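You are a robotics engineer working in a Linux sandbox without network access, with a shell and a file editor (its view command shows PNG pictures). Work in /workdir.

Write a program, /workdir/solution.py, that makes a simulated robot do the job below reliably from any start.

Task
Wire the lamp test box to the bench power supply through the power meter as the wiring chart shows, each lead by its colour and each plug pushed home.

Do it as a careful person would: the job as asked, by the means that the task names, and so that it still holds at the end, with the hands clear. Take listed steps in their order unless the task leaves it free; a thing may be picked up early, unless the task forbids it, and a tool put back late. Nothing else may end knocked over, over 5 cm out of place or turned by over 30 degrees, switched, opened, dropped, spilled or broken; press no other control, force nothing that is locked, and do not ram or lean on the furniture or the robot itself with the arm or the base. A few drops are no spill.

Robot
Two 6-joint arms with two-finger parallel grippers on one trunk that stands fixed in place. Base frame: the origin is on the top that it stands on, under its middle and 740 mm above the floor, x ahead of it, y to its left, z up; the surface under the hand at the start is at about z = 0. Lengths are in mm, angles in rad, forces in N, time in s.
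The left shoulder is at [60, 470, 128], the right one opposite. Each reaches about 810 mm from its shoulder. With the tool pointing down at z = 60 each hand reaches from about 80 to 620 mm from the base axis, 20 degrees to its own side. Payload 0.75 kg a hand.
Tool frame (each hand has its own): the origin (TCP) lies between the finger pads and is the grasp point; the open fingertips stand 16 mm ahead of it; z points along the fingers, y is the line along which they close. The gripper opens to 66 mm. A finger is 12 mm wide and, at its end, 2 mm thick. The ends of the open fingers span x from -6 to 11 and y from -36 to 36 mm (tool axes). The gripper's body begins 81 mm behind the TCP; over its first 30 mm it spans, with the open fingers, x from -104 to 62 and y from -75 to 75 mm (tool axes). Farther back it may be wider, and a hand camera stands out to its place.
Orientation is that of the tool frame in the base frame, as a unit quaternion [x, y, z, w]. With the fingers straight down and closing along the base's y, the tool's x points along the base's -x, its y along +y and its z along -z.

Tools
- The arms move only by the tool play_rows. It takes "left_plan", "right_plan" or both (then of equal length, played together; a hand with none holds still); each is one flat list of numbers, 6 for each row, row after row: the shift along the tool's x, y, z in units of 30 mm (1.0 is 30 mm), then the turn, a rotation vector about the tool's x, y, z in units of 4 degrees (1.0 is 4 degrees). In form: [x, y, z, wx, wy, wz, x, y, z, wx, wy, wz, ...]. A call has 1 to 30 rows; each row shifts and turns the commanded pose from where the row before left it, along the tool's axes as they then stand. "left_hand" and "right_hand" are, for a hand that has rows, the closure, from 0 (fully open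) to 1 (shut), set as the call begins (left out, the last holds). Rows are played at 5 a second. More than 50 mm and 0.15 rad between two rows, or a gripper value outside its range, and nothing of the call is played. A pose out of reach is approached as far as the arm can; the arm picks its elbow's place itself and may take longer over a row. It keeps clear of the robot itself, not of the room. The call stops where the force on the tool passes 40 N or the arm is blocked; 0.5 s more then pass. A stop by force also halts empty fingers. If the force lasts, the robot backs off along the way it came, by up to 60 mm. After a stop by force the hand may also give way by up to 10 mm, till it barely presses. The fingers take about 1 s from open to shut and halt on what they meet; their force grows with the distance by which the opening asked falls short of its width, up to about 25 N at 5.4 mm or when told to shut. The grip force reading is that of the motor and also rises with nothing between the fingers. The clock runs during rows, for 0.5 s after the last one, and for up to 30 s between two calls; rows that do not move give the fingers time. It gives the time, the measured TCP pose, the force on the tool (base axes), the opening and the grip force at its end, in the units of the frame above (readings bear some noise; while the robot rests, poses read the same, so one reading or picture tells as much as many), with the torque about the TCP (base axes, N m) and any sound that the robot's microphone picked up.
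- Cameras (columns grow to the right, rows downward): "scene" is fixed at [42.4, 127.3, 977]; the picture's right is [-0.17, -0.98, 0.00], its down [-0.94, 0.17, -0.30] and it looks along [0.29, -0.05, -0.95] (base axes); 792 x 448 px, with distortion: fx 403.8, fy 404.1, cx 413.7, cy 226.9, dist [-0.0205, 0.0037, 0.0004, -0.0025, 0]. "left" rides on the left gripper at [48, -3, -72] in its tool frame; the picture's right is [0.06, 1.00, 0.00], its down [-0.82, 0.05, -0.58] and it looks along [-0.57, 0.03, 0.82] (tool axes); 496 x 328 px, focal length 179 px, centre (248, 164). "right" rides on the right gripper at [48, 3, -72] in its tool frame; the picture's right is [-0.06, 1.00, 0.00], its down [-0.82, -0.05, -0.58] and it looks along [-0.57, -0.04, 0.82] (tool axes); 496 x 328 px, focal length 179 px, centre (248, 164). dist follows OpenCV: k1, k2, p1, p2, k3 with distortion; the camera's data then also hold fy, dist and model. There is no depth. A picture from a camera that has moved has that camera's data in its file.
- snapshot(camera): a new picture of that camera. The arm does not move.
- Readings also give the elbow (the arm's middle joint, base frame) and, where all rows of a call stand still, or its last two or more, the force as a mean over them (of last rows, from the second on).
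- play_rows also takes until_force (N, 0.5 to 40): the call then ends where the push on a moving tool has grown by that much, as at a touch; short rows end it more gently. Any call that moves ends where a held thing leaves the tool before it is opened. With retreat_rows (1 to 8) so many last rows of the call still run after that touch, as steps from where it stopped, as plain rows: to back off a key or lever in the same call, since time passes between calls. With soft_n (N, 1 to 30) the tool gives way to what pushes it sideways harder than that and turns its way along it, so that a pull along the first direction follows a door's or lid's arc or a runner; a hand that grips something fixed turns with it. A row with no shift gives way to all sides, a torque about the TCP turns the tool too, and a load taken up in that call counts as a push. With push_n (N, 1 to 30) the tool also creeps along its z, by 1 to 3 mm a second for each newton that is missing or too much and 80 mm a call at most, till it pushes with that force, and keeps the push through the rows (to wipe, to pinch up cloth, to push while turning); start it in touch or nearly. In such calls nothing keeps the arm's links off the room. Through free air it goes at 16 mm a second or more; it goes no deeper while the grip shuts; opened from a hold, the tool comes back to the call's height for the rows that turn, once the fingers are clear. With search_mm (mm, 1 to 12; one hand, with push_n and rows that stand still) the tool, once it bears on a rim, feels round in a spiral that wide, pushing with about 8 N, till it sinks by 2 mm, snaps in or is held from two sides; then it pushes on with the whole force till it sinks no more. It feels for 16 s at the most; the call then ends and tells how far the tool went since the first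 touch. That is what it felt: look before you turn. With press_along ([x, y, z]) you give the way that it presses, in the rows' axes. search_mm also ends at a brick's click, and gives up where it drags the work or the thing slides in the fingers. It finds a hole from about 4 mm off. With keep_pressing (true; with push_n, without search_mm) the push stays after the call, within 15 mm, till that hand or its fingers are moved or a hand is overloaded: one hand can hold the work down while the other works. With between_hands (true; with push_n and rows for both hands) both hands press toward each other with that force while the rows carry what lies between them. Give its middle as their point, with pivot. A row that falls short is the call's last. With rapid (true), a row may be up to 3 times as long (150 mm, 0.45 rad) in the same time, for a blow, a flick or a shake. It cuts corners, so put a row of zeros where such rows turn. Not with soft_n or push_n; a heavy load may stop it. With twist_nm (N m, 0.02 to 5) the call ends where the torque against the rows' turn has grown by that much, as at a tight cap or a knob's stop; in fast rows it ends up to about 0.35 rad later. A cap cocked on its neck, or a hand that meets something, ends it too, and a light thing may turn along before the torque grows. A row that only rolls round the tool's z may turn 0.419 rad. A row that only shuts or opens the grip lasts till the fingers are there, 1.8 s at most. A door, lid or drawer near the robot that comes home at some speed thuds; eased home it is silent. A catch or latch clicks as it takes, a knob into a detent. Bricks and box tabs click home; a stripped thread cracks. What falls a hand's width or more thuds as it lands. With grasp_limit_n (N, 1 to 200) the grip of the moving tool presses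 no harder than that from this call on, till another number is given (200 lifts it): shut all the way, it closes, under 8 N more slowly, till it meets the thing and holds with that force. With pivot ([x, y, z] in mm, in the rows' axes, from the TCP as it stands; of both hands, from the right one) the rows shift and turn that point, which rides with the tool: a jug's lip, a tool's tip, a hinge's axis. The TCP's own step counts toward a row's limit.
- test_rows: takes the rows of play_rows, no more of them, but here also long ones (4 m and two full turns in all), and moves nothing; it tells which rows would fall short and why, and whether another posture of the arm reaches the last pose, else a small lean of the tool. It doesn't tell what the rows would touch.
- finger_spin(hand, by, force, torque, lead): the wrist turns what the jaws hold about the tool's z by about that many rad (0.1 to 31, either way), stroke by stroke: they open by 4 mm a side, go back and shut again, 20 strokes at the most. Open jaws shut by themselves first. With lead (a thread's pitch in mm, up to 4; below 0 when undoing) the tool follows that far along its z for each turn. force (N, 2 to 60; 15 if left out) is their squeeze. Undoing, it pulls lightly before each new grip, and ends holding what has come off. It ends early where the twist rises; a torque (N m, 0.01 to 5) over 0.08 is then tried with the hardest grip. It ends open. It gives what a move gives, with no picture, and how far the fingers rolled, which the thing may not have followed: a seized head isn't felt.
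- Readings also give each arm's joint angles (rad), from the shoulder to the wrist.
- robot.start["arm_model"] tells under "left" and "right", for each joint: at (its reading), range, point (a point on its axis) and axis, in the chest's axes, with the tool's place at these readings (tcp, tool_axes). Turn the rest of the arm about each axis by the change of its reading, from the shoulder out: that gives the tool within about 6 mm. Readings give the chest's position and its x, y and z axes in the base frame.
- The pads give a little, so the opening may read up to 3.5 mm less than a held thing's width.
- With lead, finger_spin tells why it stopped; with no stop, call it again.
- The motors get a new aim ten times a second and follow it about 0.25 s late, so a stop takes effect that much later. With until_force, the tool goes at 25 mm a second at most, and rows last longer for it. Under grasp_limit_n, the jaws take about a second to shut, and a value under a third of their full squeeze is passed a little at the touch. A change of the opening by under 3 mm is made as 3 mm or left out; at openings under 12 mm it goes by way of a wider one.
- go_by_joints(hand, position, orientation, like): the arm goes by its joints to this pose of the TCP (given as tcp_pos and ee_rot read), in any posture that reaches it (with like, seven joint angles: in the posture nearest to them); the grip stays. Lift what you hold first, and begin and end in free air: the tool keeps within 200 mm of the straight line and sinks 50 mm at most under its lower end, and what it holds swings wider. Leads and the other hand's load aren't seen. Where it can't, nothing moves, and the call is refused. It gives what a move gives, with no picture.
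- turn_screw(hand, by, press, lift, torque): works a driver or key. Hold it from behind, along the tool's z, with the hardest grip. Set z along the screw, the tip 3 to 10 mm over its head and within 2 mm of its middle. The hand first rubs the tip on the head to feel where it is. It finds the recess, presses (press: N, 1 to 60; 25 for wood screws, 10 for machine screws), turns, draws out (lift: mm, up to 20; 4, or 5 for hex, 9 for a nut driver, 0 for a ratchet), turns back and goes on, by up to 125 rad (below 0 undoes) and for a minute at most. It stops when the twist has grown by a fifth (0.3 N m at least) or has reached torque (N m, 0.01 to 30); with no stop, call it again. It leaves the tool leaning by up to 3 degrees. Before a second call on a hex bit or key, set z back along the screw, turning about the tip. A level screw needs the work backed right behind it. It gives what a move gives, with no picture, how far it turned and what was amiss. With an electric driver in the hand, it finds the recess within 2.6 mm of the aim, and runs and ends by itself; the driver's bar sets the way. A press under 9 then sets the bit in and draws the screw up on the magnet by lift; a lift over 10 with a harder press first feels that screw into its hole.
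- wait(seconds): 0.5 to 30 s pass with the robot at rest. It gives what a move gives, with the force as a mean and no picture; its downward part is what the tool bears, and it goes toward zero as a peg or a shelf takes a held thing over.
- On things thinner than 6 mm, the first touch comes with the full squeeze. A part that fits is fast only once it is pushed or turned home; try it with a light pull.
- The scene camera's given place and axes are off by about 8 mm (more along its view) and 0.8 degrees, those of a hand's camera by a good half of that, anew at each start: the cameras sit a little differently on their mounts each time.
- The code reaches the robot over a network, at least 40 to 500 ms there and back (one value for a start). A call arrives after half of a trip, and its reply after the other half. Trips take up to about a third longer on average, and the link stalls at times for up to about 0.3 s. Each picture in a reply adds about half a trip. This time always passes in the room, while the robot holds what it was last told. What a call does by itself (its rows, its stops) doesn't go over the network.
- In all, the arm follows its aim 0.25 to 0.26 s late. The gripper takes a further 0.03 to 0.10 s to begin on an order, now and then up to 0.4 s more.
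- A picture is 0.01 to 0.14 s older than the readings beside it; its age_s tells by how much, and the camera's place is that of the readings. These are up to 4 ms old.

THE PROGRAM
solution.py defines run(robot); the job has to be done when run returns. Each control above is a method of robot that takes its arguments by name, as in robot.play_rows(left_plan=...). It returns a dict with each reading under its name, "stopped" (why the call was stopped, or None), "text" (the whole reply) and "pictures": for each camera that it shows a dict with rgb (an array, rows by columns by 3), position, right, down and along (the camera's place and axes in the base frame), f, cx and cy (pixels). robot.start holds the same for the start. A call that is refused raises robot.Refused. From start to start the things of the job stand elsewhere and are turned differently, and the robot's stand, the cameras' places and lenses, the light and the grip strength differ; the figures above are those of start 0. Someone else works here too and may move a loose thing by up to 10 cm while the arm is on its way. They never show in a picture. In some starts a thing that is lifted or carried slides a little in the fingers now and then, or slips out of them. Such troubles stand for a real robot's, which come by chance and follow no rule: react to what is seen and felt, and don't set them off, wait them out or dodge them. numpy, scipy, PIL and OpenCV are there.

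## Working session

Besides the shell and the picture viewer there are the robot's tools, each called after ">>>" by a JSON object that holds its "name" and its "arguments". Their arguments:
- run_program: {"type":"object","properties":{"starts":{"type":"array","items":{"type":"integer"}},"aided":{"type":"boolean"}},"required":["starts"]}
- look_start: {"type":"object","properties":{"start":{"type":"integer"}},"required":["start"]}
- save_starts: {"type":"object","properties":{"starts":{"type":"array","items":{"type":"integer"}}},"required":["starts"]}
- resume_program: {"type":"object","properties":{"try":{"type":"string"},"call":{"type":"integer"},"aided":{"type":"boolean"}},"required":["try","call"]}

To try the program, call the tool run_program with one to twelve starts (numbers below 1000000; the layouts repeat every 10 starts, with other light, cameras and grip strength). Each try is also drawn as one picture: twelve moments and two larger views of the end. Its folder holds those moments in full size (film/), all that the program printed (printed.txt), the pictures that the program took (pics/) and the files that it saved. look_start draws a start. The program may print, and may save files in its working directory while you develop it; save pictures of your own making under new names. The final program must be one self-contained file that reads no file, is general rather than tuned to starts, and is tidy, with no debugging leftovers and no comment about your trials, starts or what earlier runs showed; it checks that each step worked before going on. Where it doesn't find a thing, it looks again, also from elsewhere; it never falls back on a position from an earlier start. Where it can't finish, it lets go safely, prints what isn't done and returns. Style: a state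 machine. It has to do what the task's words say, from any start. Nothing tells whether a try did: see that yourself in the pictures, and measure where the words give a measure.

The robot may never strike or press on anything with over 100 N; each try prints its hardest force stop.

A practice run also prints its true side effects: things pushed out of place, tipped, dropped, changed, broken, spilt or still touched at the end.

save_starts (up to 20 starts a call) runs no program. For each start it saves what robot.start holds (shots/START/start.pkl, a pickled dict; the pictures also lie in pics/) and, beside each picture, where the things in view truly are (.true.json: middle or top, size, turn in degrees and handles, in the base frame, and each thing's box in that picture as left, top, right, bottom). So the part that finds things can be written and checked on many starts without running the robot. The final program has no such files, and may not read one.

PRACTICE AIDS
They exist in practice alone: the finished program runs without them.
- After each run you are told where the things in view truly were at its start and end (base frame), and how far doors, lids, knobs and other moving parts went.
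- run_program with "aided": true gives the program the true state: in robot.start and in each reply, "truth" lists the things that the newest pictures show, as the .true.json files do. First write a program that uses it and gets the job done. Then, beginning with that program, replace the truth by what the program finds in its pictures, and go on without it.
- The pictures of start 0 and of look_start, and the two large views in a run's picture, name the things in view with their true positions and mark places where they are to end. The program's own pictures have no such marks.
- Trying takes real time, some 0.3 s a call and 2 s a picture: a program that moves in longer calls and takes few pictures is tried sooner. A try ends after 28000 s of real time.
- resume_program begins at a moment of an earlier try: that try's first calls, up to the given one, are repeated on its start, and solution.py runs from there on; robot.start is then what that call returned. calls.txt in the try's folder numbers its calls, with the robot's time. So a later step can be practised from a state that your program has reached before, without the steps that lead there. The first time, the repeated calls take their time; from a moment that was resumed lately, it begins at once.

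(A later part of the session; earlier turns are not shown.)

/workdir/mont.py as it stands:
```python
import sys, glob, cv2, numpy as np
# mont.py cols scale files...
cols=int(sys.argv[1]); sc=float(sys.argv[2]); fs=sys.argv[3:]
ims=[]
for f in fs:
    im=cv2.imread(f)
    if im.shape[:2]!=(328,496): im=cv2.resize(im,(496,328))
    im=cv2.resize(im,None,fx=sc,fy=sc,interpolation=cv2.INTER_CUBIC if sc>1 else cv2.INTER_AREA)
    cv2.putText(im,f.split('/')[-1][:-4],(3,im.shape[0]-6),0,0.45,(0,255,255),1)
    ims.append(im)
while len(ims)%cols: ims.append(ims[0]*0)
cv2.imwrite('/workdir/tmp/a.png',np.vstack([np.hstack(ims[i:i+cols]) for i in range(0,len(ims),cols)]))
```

```bash
cd /workdir && grep -v "^ *\(collar\|tip\|true\)" runs/031_start44/log.txt | sed -n 1,48p | cut -c1-150 | sed 's/ q \[.*//'; A=runs/031_start44; python mont.py 3 0.85 $A/v10[1-6].png
```

```text
== choose_shift call 332 t 0 real 551
== choose_tug call 332 t 0 real 552
move red left tug [340. 218.   6.] 34.5 tilt 24 lean 0 cost 6.3
== tug call 332 t 0 real 552
      . 333 l [335.3 218.3  75.1] lead [ 3  9  8 -6 -2  9] F [ 1.07 -0.08  2.82] w 23.4
           moved [ 226  169  159 -449 -591  418] miss [-2 -3 -2 -1 -2  1] [ 1.4 -0.6  2. ]
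      * 334 v101 left
      . 335 l [334.9 217.9  22. ] lead [ 4  6 10 -3  3 11] F [ 2.  -0.4  3.5] w 23.4
           moved [   2  122   65 -123 -156  151] miss [-1  2 -2 -3 -5 -1] [ 1.  -1.  -0.1]
      . 336 l [334.  218.1  18.7] lead [  3  10  14 -10  -3  20] F [-0.7  1.1  9.6] w 23.1
           moved [  1  12   7 -15 -11  22] miss [ 1 -4 -4  7  6 -9] [ 0.1 -0.8  2.1]
      . 337 l [333.5 218.4  18.6] lead [ 2  3  6 -9 -2  5] F [-1.1  1.9  2.3] w 23.4
      . 338 l [333.8 218.5  18.7] lead [ 2  3  6 -5 -2  5] F [-0.89  1.44  1.72] w 15.4
      . 339 l [334.1 217.3  19.2] lead [-1 15 17  2 -4  9] F [-1.2  1.5 13.8] w 14.8
touch err [ 0.4 -1.6  1. ]
      . 340 l [333.8 216.2  19.1] lead [-1 15 17 -3  1  9] F [-2.43  1.39 11.82] w 2.8
pinched 2.8
NOTE backs out
      . 341 l [325.3 220.5  20.7] lead [  6 -12  12 -12   2  15] F [ 3.4 -4.6 -2.9] w 2.6
           moved [ 13 -25  20   7  16   3] miss [-1  4 -2 12  5 -4] [-0.6  0.6 -1.5]
held back -0.7
      . 342 l [318.1 222.1  24.5] lead [  4 -13  10   4   2   1] F [ 6.4 -3.9 -2.4] w 2.6
           moved [ 20 -29  19  -9  10  17] miss [ 1  5  0 -7  4  9] [ 0.1  1.1 -1.6]
held back -0.0
      . 343 l [310.6 222.   25.3] lead [  1 -14  14   7  -3  -4] F [ 4.3 -4.1 -3.2] w 2.6
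           moved [ 19 -20  21  -2  -1  18] miss [  3   6  -4 -10   6  15] [ 0.5 -0.  -0.8]
held back 0.5
      . 344 l [303.  222.7  25.8] lead [  2 -12  12  10   0  -4] F [ 5.1 -5.  -2.3] w 2.6
           moved [ 17 -20  23   1  -3  13] miss [  3   4  -2 -13   3  15] [ 0.9 -0.3 -0.3]
held back 0.9
      . 345 l [304.2 225.7  76.6] lead [  3 -19 -10  18  12 -18] F [ 5.9 -3.2 -9.5] w 2.8
           moved [  -3 -136  -72  150  175 -187] miss [ -4  11   6 -18  -6  23] [ 2.1  2.7 -4.5]
      * 346 v102 left
== lay_down call 346 t 528.6 real 579
lay [210.         129.66359188   6.        ] -90
      . 347 l [223.7 175.1  65.7] lead [ 48   2   6  23  16 -12] F [ 9.78  3.61 -0.58] w 2.9
           moved [    2   -35    98   911  -150 -2097] miss [-39  -7  -2  -5  -7  -6] [13.7  4.9  3. ]
      . 348 l [221.5 168.6  24.7] lead [ 35  10  18  22  24 -14] F [12.9  6.3  7.2] w 3.0
           moved [  39  128   57  157 -148 -168] miss [-23  -8 -12   0  -7   2] [11.5 -1.6  6. ]
      . 349 l [224.3 167.7  25.6] lead [ 8  1  6 16 15 -3] F [7.6 7.1 2.9] w 2.9
      . 350 l [228.2 168.9  26.3] lead [ 15   3   6  28  22 -15] F [-0.18  0.48 -0.34] w 22.2 left hand out of reach, approached as far as the arm can
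      . 351 l [211.1 169.6  75.2] lead [ -17   -3  -31   81   81 -119] F [ 14.2   0.1 -11.3] w 23.5
           moved [  32 -146  -64 -168  230  204] miss [ 29  -9  22 -62 -62 113] [ 1.1 -0.6 -2.5]
== next_lead call 351 t 539.7 real 600
bother {'red': (-2.1,), 'yellow': (-1.2, 'blue'), 'blue': (-0.5, 'yellow')}
== find_plugs call 351 t 539.7 real 600
      . 352 l [191.2 124.7 151.6] lead [-66  17 -27  -5  -1   0] F [-2.48  5.6  -1.74] w 65.6
           moved [ 135  224 -609 -313  757 1897] miss [ 48  -6   3  30  19 -20] [-23.8  -5.    1.6]
```

View /workdir/tmp/a.png

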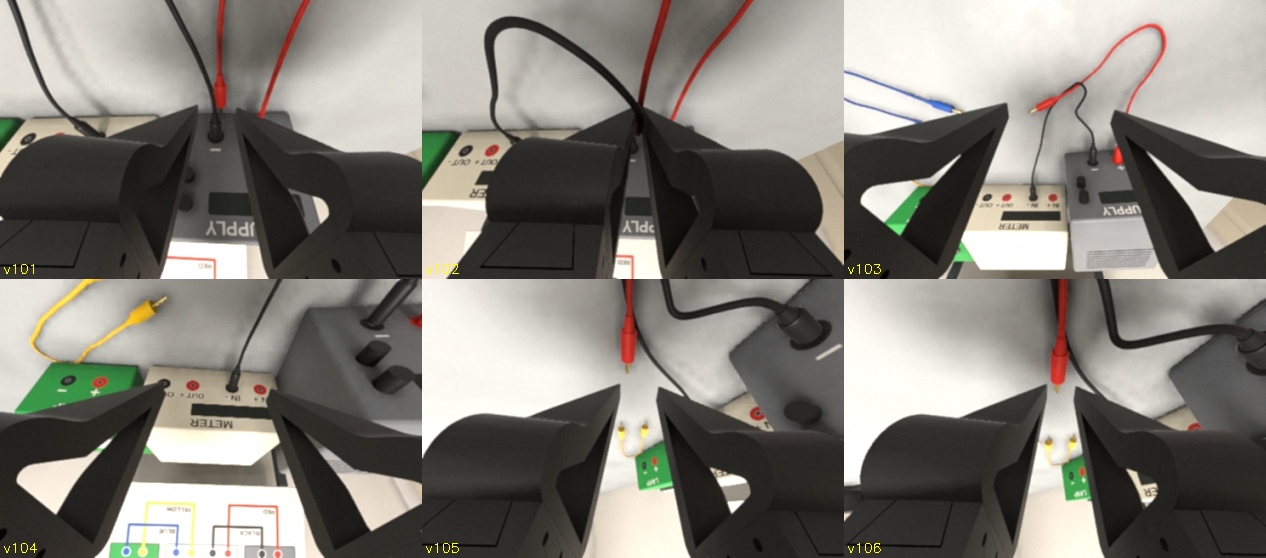

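```bash
cd /workdir && wc -l src/*.py && cat src/a_head.py src/b_vision.py
```

```text
   137 src/a_head.py
   409 src/b_vision.py
   163 src/c_arm.py
   311 src/d_scene.py
   181 src/e_robot.py
   920 src/f_job.py
    66 src/z_dev.py
  2187 total
"""Wire the lamp test box to the bench supply through the power meter, as the chart shows.

Lengths are in mm, angles in rad, forces in N. Everything is found with the two hand cameras.
"""
import itertools
import re
from dataclasses import dataclass, field, replace

import cv2
import numpy as np
from scipy.optimize import least_squares
from scipy.spatial.transform import Rotation

UP = np.array([0.0, 0.0, 1.0])
DEG = np.pi / 180
COLOURS = ('red', 'black', 'yellow', 'blue')

# A banana plug, as pieces of cones (from, radius, to, radius) along its axis. The origin is the
# middle of its body, and the pin points toward plus.
PLUG_RADIUS = 6.0
PLUG_FRONT, PLUG_TIP, PLUG_TAIL = 12.5, 29.5, -24.5
PLUG_SHELL = ((-12.1, 5.7, PLUG_FRONT, 5.85), (PLUG_TAIL, 2.3, -12.1, 4.4), (-29.0, 1.75, PLUG_TAIL, 1.75))
PLUG_PIN = (PLUG_FRONT, 1.9, PLUG_TIP - 0.5, 1.5)
PLUG_ENDS = (((9, 5.85, PLUG_FRONT, 5.85), PLUG_PIN), ((-12.1, 5.7, -11, 5.7), PLUG_SHELL[1]))  # what the fingers leave bare
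SEATED_NOSE = 14.5  # from the middle of a seated plug's outline to the panel
BRASS = 0.42  # how yellow a pin looks, next to yellow plastic

# The boxes: width, depth, height, and the sockets as (offset to the left, colour of the collar).
SOCKET_HEIGHT, COLLAR_RADIUS = 36.0, 9.0
BOX_SIZE = {'supply': (130, 150, 132), 'meter': (180, 150, 102), 'lamp': (120, 150, 95)}
BOX_SOCKETS = {'supply': ((20, 'red'), (-20, 'black')),
               'meter': ((64, 'red'), (26, 'black'), (-26, 'red'), (-64, 'black')),
               'lamp': ((20, 'red'), (-20, 'black'))}

# The part of the bench on which leads are looked for, as a grid of points.
BENCH_STEP, CABLE_STEP = 1.5, 5.0
BENCH = np.stack(np.broadcast_arrays(np.arange(90, 470, BENCH_STEP)[:, None], np.arange(-400, 560, BENCH_STEP), PLUG_RADIUS), -1)

# The chart: its terminals' places from left to right, and the light that each ink takes from the paper.
CHART_DOTS = (-159, -125, -52, -20, 24, 56, 125, 159)
CHART_INKS = {'red': (0.1, 0.7, 0.7), 'black': (0.7, 0.7, 0.7), 'yellow': (0.03, 0.15, 0.65), 'blue': (0.7, 0.55, 0.25)}

# Outline of one finger as its camera sees it (tool axes, y from the pad's face).
FINGER_OUTLINE = np.array([[18.8, 28.4, -42.5], [7.4, 1.5, 16.0], [7.4, 0.3, 16.0],
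                           [-2.4, 0.3, 16.0], [-27.2, 7.0, -53.5]])
PAD_MIDDLE = np.array([2.5, 0.0, 11.0])  # where the pads bear on a plug
FINGERTIP = np.array([7.4, 0.0, 16.0])  # the corner of the fingers that meets the bench first
GRIP_TILT = 24 * DEG  # the pin then shows between the fingers, and the hand clears the boxes
GRIP_BACK = 6.0  # the tool point's place behind the middle of a plug's body


# ---------------------------------------------------------------------------------- geometry

def unit(vector):
    return vector / np.linalg.norm(vector)


def level(heading):
    """The horizontal unit vector of a heading, or of each of several."""
    return np.stack([np.cos(heading), np.sin(heading), 0.0 * heading], -1)


def heading_of(vector):
    return np.arctan2(vector[1], vector[0])


def wrap(angle):
    return (angle + np.pi) % (2 * np.pi) - np.pi


def turn(rotation_vector):
    return cv2.Rodrigues(np.asarray(rotation_vector, float))[0]


def turn_between(axes_from, axes_to):
    """The rotation vector, in the first axes, that carries them into the second."""
    return Rotation.from_matrix(axes_from.T @ axes_to).as_rotvec()


def rot_y(angle):
    c, s = np.cos(angle), np.sin(angle)
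    return np.array([[c, 0, s], [0, 1, 0], [-s, 0, c]])


def rot_z(angle):
    c, s = np.cos(angle), np.sin(angle)
    return np.array([[c, -s, 0], [s, c, 0], [0, 0, 1]])


def tool_axes(heading, tilt, lean=0.0):
    """Fingers down, tilted toward the heading and rolled about it (plus: the wrist to the right)."""
    return rot_z(heading) @ turn([lean, 0, 0]) @ rot_y(np.pi - tilt)


@dataclass
class Box:
    """A box on the bench: the middle of its front face's foot, the way plugs go in, the colour of
    the plug that stands in each of its sockets, and the sockets whose plug is not yet home."""
    name: str
    foot: np.ndarray
    heading: float
    filled: dict = field(default_factory=dict)
    ajar: set = field(default_factory=set)

    def point(self, inward, left, height):
        return self.foot + rot_z(self.heading) @ [inward, left, height]

    def socket(self, index):
        return self.point(0, BOX_SOCKETS[self.name][index][0], SOCKET_HEIGHT)

    def plug(self, index):
        """A plug that is home in a socket."""
        return Plug(self.filled.get(index), self.socket(index) - PLUG_FRONT * level(self.heading), level(self.heading))


@dataclass(eq=False)
class Plug:
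    """A plug: the middle of its body and the way its pin points. Of one seen in a picture also how well
    it matched, how clearly it showed, and how much of each lead lies in the way of taking it."""
    colour: str
    middle: np.ndarray
    axis: np.ndarray
    match: float = 0.0
    clearness: float = 0.0
    clutter: dict = field(default_factory=dict)

    @property
    def tip(self):
        return self.middle + PLUG_TIP * self.axis

    def points(self, *along):
        return self.middle + np.outer(along, self.axis)

    def balls(self):
        """The plug and the stiff first stretch of its cable as balls (x, y, z, radius)."""
        along = np.arange(8, -41, -8)
        return np.column_stack([self.points(*along), np.where(along > -20, PLUG_RADIUS, 3.5)])

# ------------------------------------------------------------------------------------ vision

def sample(image, pixels):
    """Bilinear samples of a float image; NaN outside it."""
    flat = np.nan_to_num(pixels.reshape(-1, 2), nan=-9).clip(-9, 9999).astype(np.float32)
    padded = np.pad(flat, ((0, 1024 - len(flat) % 1024), (0, 0))).reshape(-1, 1024, 2)
    values = cv2.remap(image, padded, None, cv2.INTER_LINEAR, borderValue=(np.nan,) * 4)
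    return values.reshape(-1, *image.shape[2:])[:len(flat)].reshape(pixels.shape[:-1] + image.shape[2:])


def outside_distance(points, pixels):
    """How far pixels lie outside the convex hull of some picture points (below 0: inside)."""
    hull = cv2.convexHull(points.astype(np.float32), returnPoints=False).ravel()
    corners = points[hull]
    edges = np.roll(corners, -1, 0) - corners
    normals = edges[:, ::-1] * [1, -1] / (np.linalg.norm(edges, axis=1, keepdims=True) + 1e-9)
    return (pixels @ normals.T - (corners * normals).sum(1)).max(1)


def coverage(distance, blur):
    return 0.5 - 0.5 * np.tanh(distance / blur)


def pixels_near(points, margin, shape):
    """The whole pixels within a margin of the hull of some picture points."""
    low = np.clip(points.min(0) - margin, 0, shape[1::-1]).astype(int)
    high = np.clip(points.max(0) + margin + 1, 0, shape[1::-1]).astype(int)
    grid = np.stack(np.meshgrid(np.arange(low[0], high[0]), np.arange(low[1], high[1])), -1).reshape(-1, 2)
    return grid[outside_distance(points, grid) < margin]


class View:
    """A hand camera's picture, with the camera's place and the share of each colour per pixel."""

    def __init__(self, picture, arm, joints, opening):
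        self.arm, self.joints, self.opening = arm, joints, opening
        self.rgb = picture['rgb'].astype(np.float32)
        self.focal = picture['f']
        self.centre = np.array([picture['cx'], picture['cy']]) - 0.5
        self.place()
        self.paint()

    def place(self):
        """Take the camera's place from the arm's present calibration."""
        self.position, self.axes = self.arm.camera(self.joints)

    def project(self, points):
        local = (points - self.position) @ self.axes
        return self.centre + self.focal * local[..., :2] / np.maximum(local[..., 2:], 1.0)

    def rays(self, pixels):
        flat = (pixels - self.centre) / self.focal
        return np.concatenate([flat, np.ones_like(flat[..., :1])], -1) @ self.axes.T

    def on_level(self, pixels, height):
        rays = self.rays(pixels)
        return self.position + rays * (self.position[2] - height) / np.maximum(-rays[..., 2:], 1e-3)

    def scale_at(self, point):
        """Pixels per mm at a point."""
        return self.focal / max((point - self.position) @ self.axes[:, 2], 1.0)

    def finger_outlines(self, mount):
        outlines = []
        for side in (-1, 1):
            local = ((FINGER_OUTLINE + [0, self.opening / 2, 0]) * [1, side, 1] - mount) @ self.arm.mount_axes
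            outlines.append(self.centre + self.focal * local[:, :2] / local[:, 2:])
        return outlines

    def paint(self):
        hidden = np.zeros(self.rgb.shape[:2], np.uint8)
        for side, outline in zip((-1, 1), self.finger_outlines(self.arm.mount)):
            shoulder = 0.62 * outline[0] + 0.38 * outline[1]
            foot = 2 * outline[4] - outline[3]
            shape = [shoulder, *outline[1:], foot, foot + [900 * side, 0], shoulder + [900 * side, 0]]
            cv2.fillPoly(hidden, [np.rint(shape).astype(np.int32)], 1)
        margin = 3 if self.arm.mount_known else 21
        self.free = cv2.dilate(hidden, np.ones((margin, margin), np.uint8)) == 0
        shades = self.rgb[self.free]
        plain = shades[(shades.min(1) > 0.7 * shades.max(1)) & (shades.max(1) < 250)]
        plain = plain[plain.sum(1) >= np.median(plain.sum(1))]
        self.white = np.median(plain, 0)
        self.balanced = self.rgb / self.white
        red, green, blue = cv2.split(self.balanced)
        self.light = np.maximum(np.maximum(red, green), blue)
        top = self.light + 0.04
        shares = {'red': ((red - green) / top - 0.25 * (green - blue).clip(0) * 2 / top - 0.04) / 0.62,
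                  'yellow': ((np.minimum(red, green) - blue) / top - 0.04) / 0.58,
                  'blue': ((blue - red) / top - 0.04) / 0.62}
        ground = cv2.GaussianBlur(np.where(self.free, self.light, np.float32(0.7)), (0, 0), 1)
        span = max(37, int(23 * self.focal / self.position[2]) | 1)  # wider than two plugs
        ground = cv2.morphologyEx(ground, cv2.MORPH_CLOSE, np.ones((span, span)))
        grey = 1 - np.clip(2.5 * (self.light - self.balanced.min(2)) / top - 0.5, 0, 1)
        shares['black'] = grey * (0.66 - self.light / (ground + 0.02)) / 0.32
        self.share = {name: np.where(self.free, share.clip(0, 1), np.nan).astype(np.float32)
                      for name, share in shares.items()}

    def at(self, image, points):
        return sample(image, self.project(points))


def fit_mount(views):
    """Where the camera sits on the hand, from the outline of the open fingers."""
    light = np.max([view.light for view in views], 0)
    ground = np.maximum(cv2.dilate(cv2.GaussianBlur(light, (0, 0), 1), np.ones((9, 9))), 0.6)
    dark = np.clip((ground - light) / (ground - 0.17), 0, 1)
    view = views[0]
    mount = view.arm.mount
    tips = np.vstack([outline[1:4] for outline in view.finger_outlines(mount)])
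    region = pixels_near(tips, 60, light.shape)

    def distance(place, pixels):
        return np.min([outside_distance(outline, pixels) for outline in view.finger_outlines(place)], 0)

    for blur, band in ((8.0, 18), (3.0, 7), (1.2, 3)):
        pixels = region[np.abs(distance(mount, region)) < band]
        seen = (cv2.GaussianBlur(dark, (0, 0), 0.75 * blur) if blur > 2 else dark)[pixels[:, 1], pixels[:, 0]]
        mount = least_squares(lambda place: coverage(distance(place, pixels), blur) - seen, mount,
                              loss='soft_l1', f_scale=0.2, diff_step=1e-3, max_nfev=20).x
    return mount


def cone_points(plug, cone):
    """The two rims of a piece of a plug."""
    across = unit(np.cross(plug.axis, UP + [0.01, 0.02, 0]))
    angles = np.linspace(0, 2 * np.pi, 16, endpoint=False)[:, None]
    circle = np.cos(angles) * across + np.sin(angles) * np.cross(plug.axis, across)
    return plug.middle + np.vstack([cone[0] * plug.axis + cone[1] * circle, cone[2] * plug.axis + cone[3] * circle])


def plug_silhouette(view, plug, pixels, blur):
    """How much of each pixel the plug's shell covers, and how much its bare pin."""
    shell = np.min([outside_distance(view.project(cone_points(plug, cone)), pixels) for cone in PLUG_SHELL], 0)
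    pin = outside_distance(view.project(cone_points(plug, PLUG_PIN)), pixels)
    shell = coverage(shell, blur)
    return shell, coverage(pin, blur) * (1 - shell)


def covered_by(view, plug, margin=2.5):
    """A function that tells which pixels a plug covers."""
    outlines = [view.project(cone_points(plug, part)) for part in (*PLUG_SHELL, PLUG_PIN)]
    return lambda pixels: np.min([outside_distance(outline, pixels) for outline in outlines], 0) < margin


def fit_plug(view, plug_at, spread, hidden=None):
    """Lay a plug's silhouette over the picture. plug_at makes a plug from some numbers, each expected
    within its spread of 0. hidden tells the pixels where the plug's colour says nothing."""
    numbers = np.zeros(len(spread))
    for blur in (2.0, 1.0):
        plug = plug_at(numbers)
        outline = view.project(cone_points(plug, (-27, 5.0, PLUG_TIP + 3, 5.0)))
        pixels = pixels_near(outline, 3 * view.scale_at(plug.middle) + 2, view.light.shape)
        pixels = pixels[view.free[pixels[:, 1], pixels[:, 0]]]
        if hidden:
            pixels = pixels[~hidden(pixels)]
        if len(pixels) < 60:
            return plug
        shares = {name: view.share[name][pixels[:, 1], pixels[:, 0]] for name in COLOURS}
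        own, brass = shares[plug.colour], shares['yellow']
        weight = 1 - np.max([shares[name] for name in COLOURS if name not in (plug.colour, 'black')], 0)

        def misfit(values):
            shell, pin = plug_silhouette(view, plug_at(values), pixels, blur)
            if plug.colour == 'yellow':
                errors = [(shell + BRASS * pin - own) * weight]
            else:
                errors = [(shell - own) * weight * (1 - pin), BRASS * pin - np.minimum(brass, BRASS)]
            return np.concatenate(errors + [values / spread])

        numbers = solve(misfit, numbers, np.full(len(spread), 0.05), 8, robust=0.35)
    plug = plug_at(numbers)
    shell, pin = plug_silhouette(view, plug, pixels, 1.0)
    own = np.maximum(own - pin, 0)
    overlap = (np.minimum(shell, own) * weight).sum() / ((np.maximum(shell, own) * weight).sum() + 3)
    pin_seen = (pin * np.minimum(brass / BRASS, 1)).sum() / (pin.sum() + 2)
    plug.match = overlap + 0.2 * pin_seen
    return plug


def solve(errors_of, start, steps, rounds, robust=1e9):
    """Damped Gauss-Newton; errors beyond the robust size count less."""
    def cost(errors):
        return np.log1p((errors / robust) ** 2).sum()

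    values, damping = np.array(start, float), 1e-3
    errors = errors_of(values)
    for _ in range(rounds):
        slopes = np.array([(errors_of(values + shift) - errors) / step for step, shift in zip(steps, np.diag(steps))])
        weighted = slopes / (1 + (errors / robust) ** 2)
        normal = weighted @ slopes.T
        for _ in range(5):
            change = -np.linalg.solve(normal + np.diag(damping * np.diag(normal) + 1e-9), weighted @ errors)
            trial = errors_of(values + change)
            if cost(trial) <= cost(errors):
                values, errors, damping = values + change, trial, damping / 4
                break
            damping = 8 * damping + 0.05
        if np.all(np.abs(change) < steps):
            break
    return values


def fit_lying_plug(view, guess, neighbour=None):
    def plug_at(values):
        return Plug(guess.colour, guess.middle + [values[0], values[1], 0], rot_z(values[2] * DEG) @ guess.axis)

    return fit_plug(view, plug_at, np.array([15.0, 15.0, 40.0]), neighbour and covered_by(view, neighbour, 1.5))


def fit_pair(view, first, second):
    """Two plugs of one colour that lie close together, each fitted with the other one masked."""
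    for _ in range(2):
        second = fit_lying_plug(view, second, first)
        first = fit_lying_plug(view, first, second)
    return first, second


def apart(plug, other):
    """Whether two sightings leave room for each other."""
    offset = plug.middle - other.middle
    return np.linalg.norm(offset) > 10.5 and abs(offset @ np.cross(UP, other.axis)) + 0.2 * np.linalg.norm(offset) > 8


def fit_seated_plug(view, box, index):
    """A plug that should stand in a socket, from the part of it that shows in front of the collar."""
    guess = box.plug(index)

    def plug_at(values):
        return Plug(guess.colour, guess.middle + [values[0], values[1], 0], rot_z(values[2] * DEG) @ guess.axis)

    behind = view.project(cone_points(guess, (PLUG_FRONT - 2, COLLAR_RADIUS + 2, PLUG_TIP + 8, COLLAR_RADIUS + 2)))
    return fit_plug(view, plug_at, np.array([15.0, 15.0, 20.0]), lambda pixels: outside_distance(behind, pixels) < 0)


def find_plugs(view, colour, shown):
    """The plugs of one colour that lie on the shown part of the bench, the best match first."""
    share = np.nan_to_num(view.at(view.share[colour], BENCH)) * shown
    thick = cv2.GaussianBlur(share.astype(np.float32), (0, 0), 2.4)
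    count, labels, stats, _ = cv2.connectedComponentsWithStats((thick > 0.56).astype(np.uint8))

    def merit(plug):
        return plug.match + 0.3 * cable_behind(view, plug)

    plugs = []
    for label in range(1, count):
        if 12 < stats[label, cv2.CC_STAT_AREA] < 900:
            spots = BENCH[labels == label]
            guesses = plug_guesses(view, colour, spots)
            fits = [fit_lying_plug(view, guess) for guess in guesses]
            if len(guesses) > 2 and max(plug.match for plug in fits) < 0.88:
                pairs = [fit_pair(view, *pair) for pair in (*itertools.product(guesses[:2], guesses[2:4]), *pair_guesses(colour, spots))]
                fits += max((pair for pair in pairs if apart(*pair)), key=lambda pair: sum(map(merit, pair)), default=[])
            plugs += fits
    kept = []
    for plug in sorted(plugs, key=merit, reverse=True):
        if all(apart(plug, other) for other in kept):
            kept.append(plug)
    return [plug for plug in kept if plug.match > 0.72 and cable_behind(view, plug) > 0 and
            np.isfinite(view.at(view.share[colour], plug.points(-26, 0, 24))).all()]


def cable_behind(view, plug):
    """From -1 to 1, how much more a cable leaves the plug's tail than its tip."""
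    found = []
    for start, way in ((PLUG_TAIL, -1), (PLUG_TIP - 4, 1)):
        fans = np.array([way * rot_z(bend * DEG) @ plug.axis for bend in range(-40, 41, 4)])
        spots = plug.middle + start * plug.axis - 2 * UP + fans[:, None] * np.arange(9, 28, 3)[:, None]
        shares = view.at(view.share[plug.colour], spots)
        found.append(np.where(np.isnan(shares), 0.3, shares).mean(1).max())
    return found[0] - found[1]


def plug_guesses(view, colour, spots):
    """Ways in which a plug could lie on a thick patch of its colour, each both ways round."""
    inside = [(s, t) for s in (-10, -5, 0, 5, 10) for t in (-4, 0, 4)]
    outside = [(s, t) for s in (-10, -5, 0, 5, 10) for t in (-10, 10)] + [(s, t) for s in (-20, 20) for t in (-6, 6)]
    pattern = np.array(inside + outside, float)
    signs = np.r_[np.full(len(inside), 1 / len(inside)), np.full(len(outside), -0.6 / len(outside))]
    headings = np.arange(0, np.pi, 7.5 * DEG)
    offsets = np.array([np.outer(pattern[:, 0], level(h)) + np.outer(pattern[:, 1], level(h + np.pi / 2)) for h in headings])
    scores = np.nan_to_num(view.at(view.share[colour], spots[:, None, None] + offsets)) @ signs
    guesses = []
    while len(guesses) < 4 and scores.max() > 0.45:
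        spot, heading = np.unravel_index(scores.argmax(), scores.shape)
        axis = level(headings[heading])
        guesses += [Plug(colour, spots[spot], axis), Plug(colour, spots[spot], -axis)]
        away = spots - spots[spot]
        scores[(np.abs(away @ axis) < 22) & (np.abs(away @ np.cross(UP, axis)) < 10)] = 0
    return guesses


def pair_guesses(colour, spots):
    """Two plugs side by side on a broad patch, pointing one way along it or the other."""
    middle = spots.mean(0)
    axis = np.linalg.svd(spots - middle, full_matrices=False)[2][0]
    return [[Plug(colour, middle + 4 * way + side * np.cross(UP, way), way) for side in (-6.5, 6.5)] for way in (axis, -axis)]


def collar_score(view, centres, heading, colour):
    """From 0 to 1, how plainly a collar of this colour stands at each centre; NaN where unseen."""
    angles = np.linspace(0, 2 * np.pi, 12, endpoint=False)
    circle = np.outer(np.cos(angles), level(heading + np.pi / 2)) + np.outer(np.sin(angles), UP)
    image = view.share['red'] if colour == 'red' else np.where(view.free, view.light, np.nan).astype(np.float32)
    inner, outer = (view.at(image, centres[..., None, :] + radius * circle) for radius in (7.2, 12.0))
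    contrast = (inner - outer) / 0.6 if colour == 'red' else (1 - inner / (outer + 0.01)) / 0.35
    seen = np.isfinite(contrast).mean(-1)
    return np.where(seen > 0.6, np.nan_to_num(contrast).clip(-0.5, 1).mean(-1) / (seen + 1e-6), np.nan)


def face_kind(view, box):
    """Which box a front face belongs to, by its colour."""
    spots = np.array([box.point(0, offset + side, height) for offset, _ in BOX_SOCKETS[box.name]
                      for side in (-16, 16) for height in (26, 36, 44)])
    pixels = view.project(spots)
    shades = sample(view.balanced, pixels)[np.isfinite(sample(view.share['red'], pixels))]
    if len(shades) < 4:
        return None
    red, green, blue = np.median(shades, 0)
    if green > 1.35 * red:
        return 'lamp'
    return 'meter' if red > 1.05 * blue and green > 0.33 else 'supply' if green < 0.6 else None


def find_boxes(view, seated=None):
    """The boxes whose sockets show in a picture. seated gives the plugs that are home, by their terminals."""
    step, seated = 2.0, seated or {}
    xs, ys = np.arange(250, 540, step), np.arange(-340, 520, step)
    grid = np.stack(np.broadcast_arrays(xs[:, None], ys, SOCKET_HEIGHT), -1)
    wanted = (np.linalg.norm(grid - view.position, axis=-1) < 380) & np.isfinite(view.at(view.share['red'], grid))
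    collars = {}
    for colour in ('red', 'black'):
        scores = np.full(wanted.shape, np.nan, np.float32)
        scores[wanted] = np.fmax(*[collar_score(view, grid[wanted], h * DEG, colour) for h in (-15, 15)])
        collars[colour] = np.where(np.isnan(scores), np.nan, cv2.dilate(np.nan_to_num(scores), np.ones((3, 3))))
    bodies = {}
    for colour in {plug.colour for plug in seated.values()}:
        share = np.nan_to_num(view.at(view.share[colour], grid))
        bodies[colour] = np.where(wanted, cv2.dilate(cv2.GaussianBlur(share, (0, 0), 1.8), np.ones((3, 3))), np.nan)

    def shifted(scores, heading, inward, left):
        return np.roll(scores, np.rint(-(rot_z(heading) @ [inward, left, 0])[:2] / step).astype(int), (0, 1))

    boxes = []
    for name, sockets in BOX_SOCKETS.items():
        trials = []
        for heading in np.arange(-45, 46, 3) * DEG:
            layers = []
            for index, (offset, colour) in enumerate(sockets):
                layer = shifted(collars[colour], heading, 0, offset)
                if (name, index) in seated:
                    body = [shifted(bodies[seated[name, index].colour], heading, inward, offset) for inward in (-10, -22, -32)]
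                    layer = np.fmax(layer, 0.5 * body[0] + 0.4 * body[1] + 0.3 * body[2])
                layers.append(layer)
            seen = np.isfinite(layers).sum(0)
            total = np.nansum(layers, 0) / np.maximum(seen, 1) + 0.03 * seen
            total[(seen < min(3, len(sockets))) | (np.fmin.reduce(layers) < 0.55)] = 0
            for _ in range(3):
                i, j = np.unravel_index(total.argmax(), total.shape)
                if total[i, j] > 0.72:
                    trials.append((total[i, j] - 0.02 * abs(heading), Box(name, grid[i, j] * [1, 1, 0], heading)))
                total[:, max(j - 12, 0):j + 13] = 0
        trials.sort(key=lambda trial: -trial[0])
        boxes += [box for box in [next((box for _, box in trials if face_kind(view, box) == name), None)] if box]
    return boxes


def fit_collar(view, guess, heading, hidden=None):
    """The middle of a socket from its collar's outer edge, and the edge's contrast over the misfit.
    hidden tells, for some pixels, which of them something else covers."""
    inward, left = level(heading), level(heading + np.pi / 2)
    sight = unit(guess - view.position)
    across = unit(np.cross(sight, UP))
    frame = np.array([across, np.cross(across, sight), sight])
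    scale = view.scale_at(guess)
    angles = np.linspace(0, 2 * np.pi, 16, endpoint=False)
    circle = np.outer(np.cos(angles), left) + np.outer(np.sin(angles), UP)

    def radii(values, rays):
        centre = guess + values @ frame
        hits = view.position + rays * ((centre - view.position) @ inward / (rays @ inward))[:, None]
        return np.linalg.norm(hits - centre, axis=1)

    values, quality = np.zeros(3), 0.0
    for blur in (1.6, 1.0):
        pixels = pixels_near(view.project(guess + values @ frame + 13.5 * circle), 1, view.light.shape)
        radius = radii(values, view.rays(pixels))
        usable = (radius > 5.5) & (radius < 13.5) & view.free[pixels[:, 1], pixels[:, 0]]
        if hidden:
            usable &= ~hidden(pixels)
        if usable.sum() < 0.3 * len(pixels) or usable.sum() < 25:
            return guess, 0.0
        pixels = pixels[usable]
        rays, shades = view.rays(pixels), view.balanced[pixels[:, 1], pixels[:, 0]] ** 1.5
        slope = (pixels - pixels.mean(0)) / (10 * scale)

        def misfit(trial):
            nonlocal quality
            inside = coverage((radii(trial, rays) - COLLAR_RADIUS) * scale, blur)[:, None]
            terms = np.hstack([inside, 1 - inside, (1 - inside) * slope])
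            colours = np.linalg.lstsq(terms, shades, rcond=None)[0]
            errors = (terms @ colours - shades) / (np.linalg.norm(colours[0] - colours[1]) + 0.01)
            quality = 1 / np.sqrt(3 * np.mean(errors ** 2))
            return np.r_[errors.ravel(), trial[2] / 60]

        values = solve(misfit, values, np.array([0.02, 0.02, 0.1]), 10, robust=0.25)
    misfit(values)
    return guess + values @ frame, quality
```

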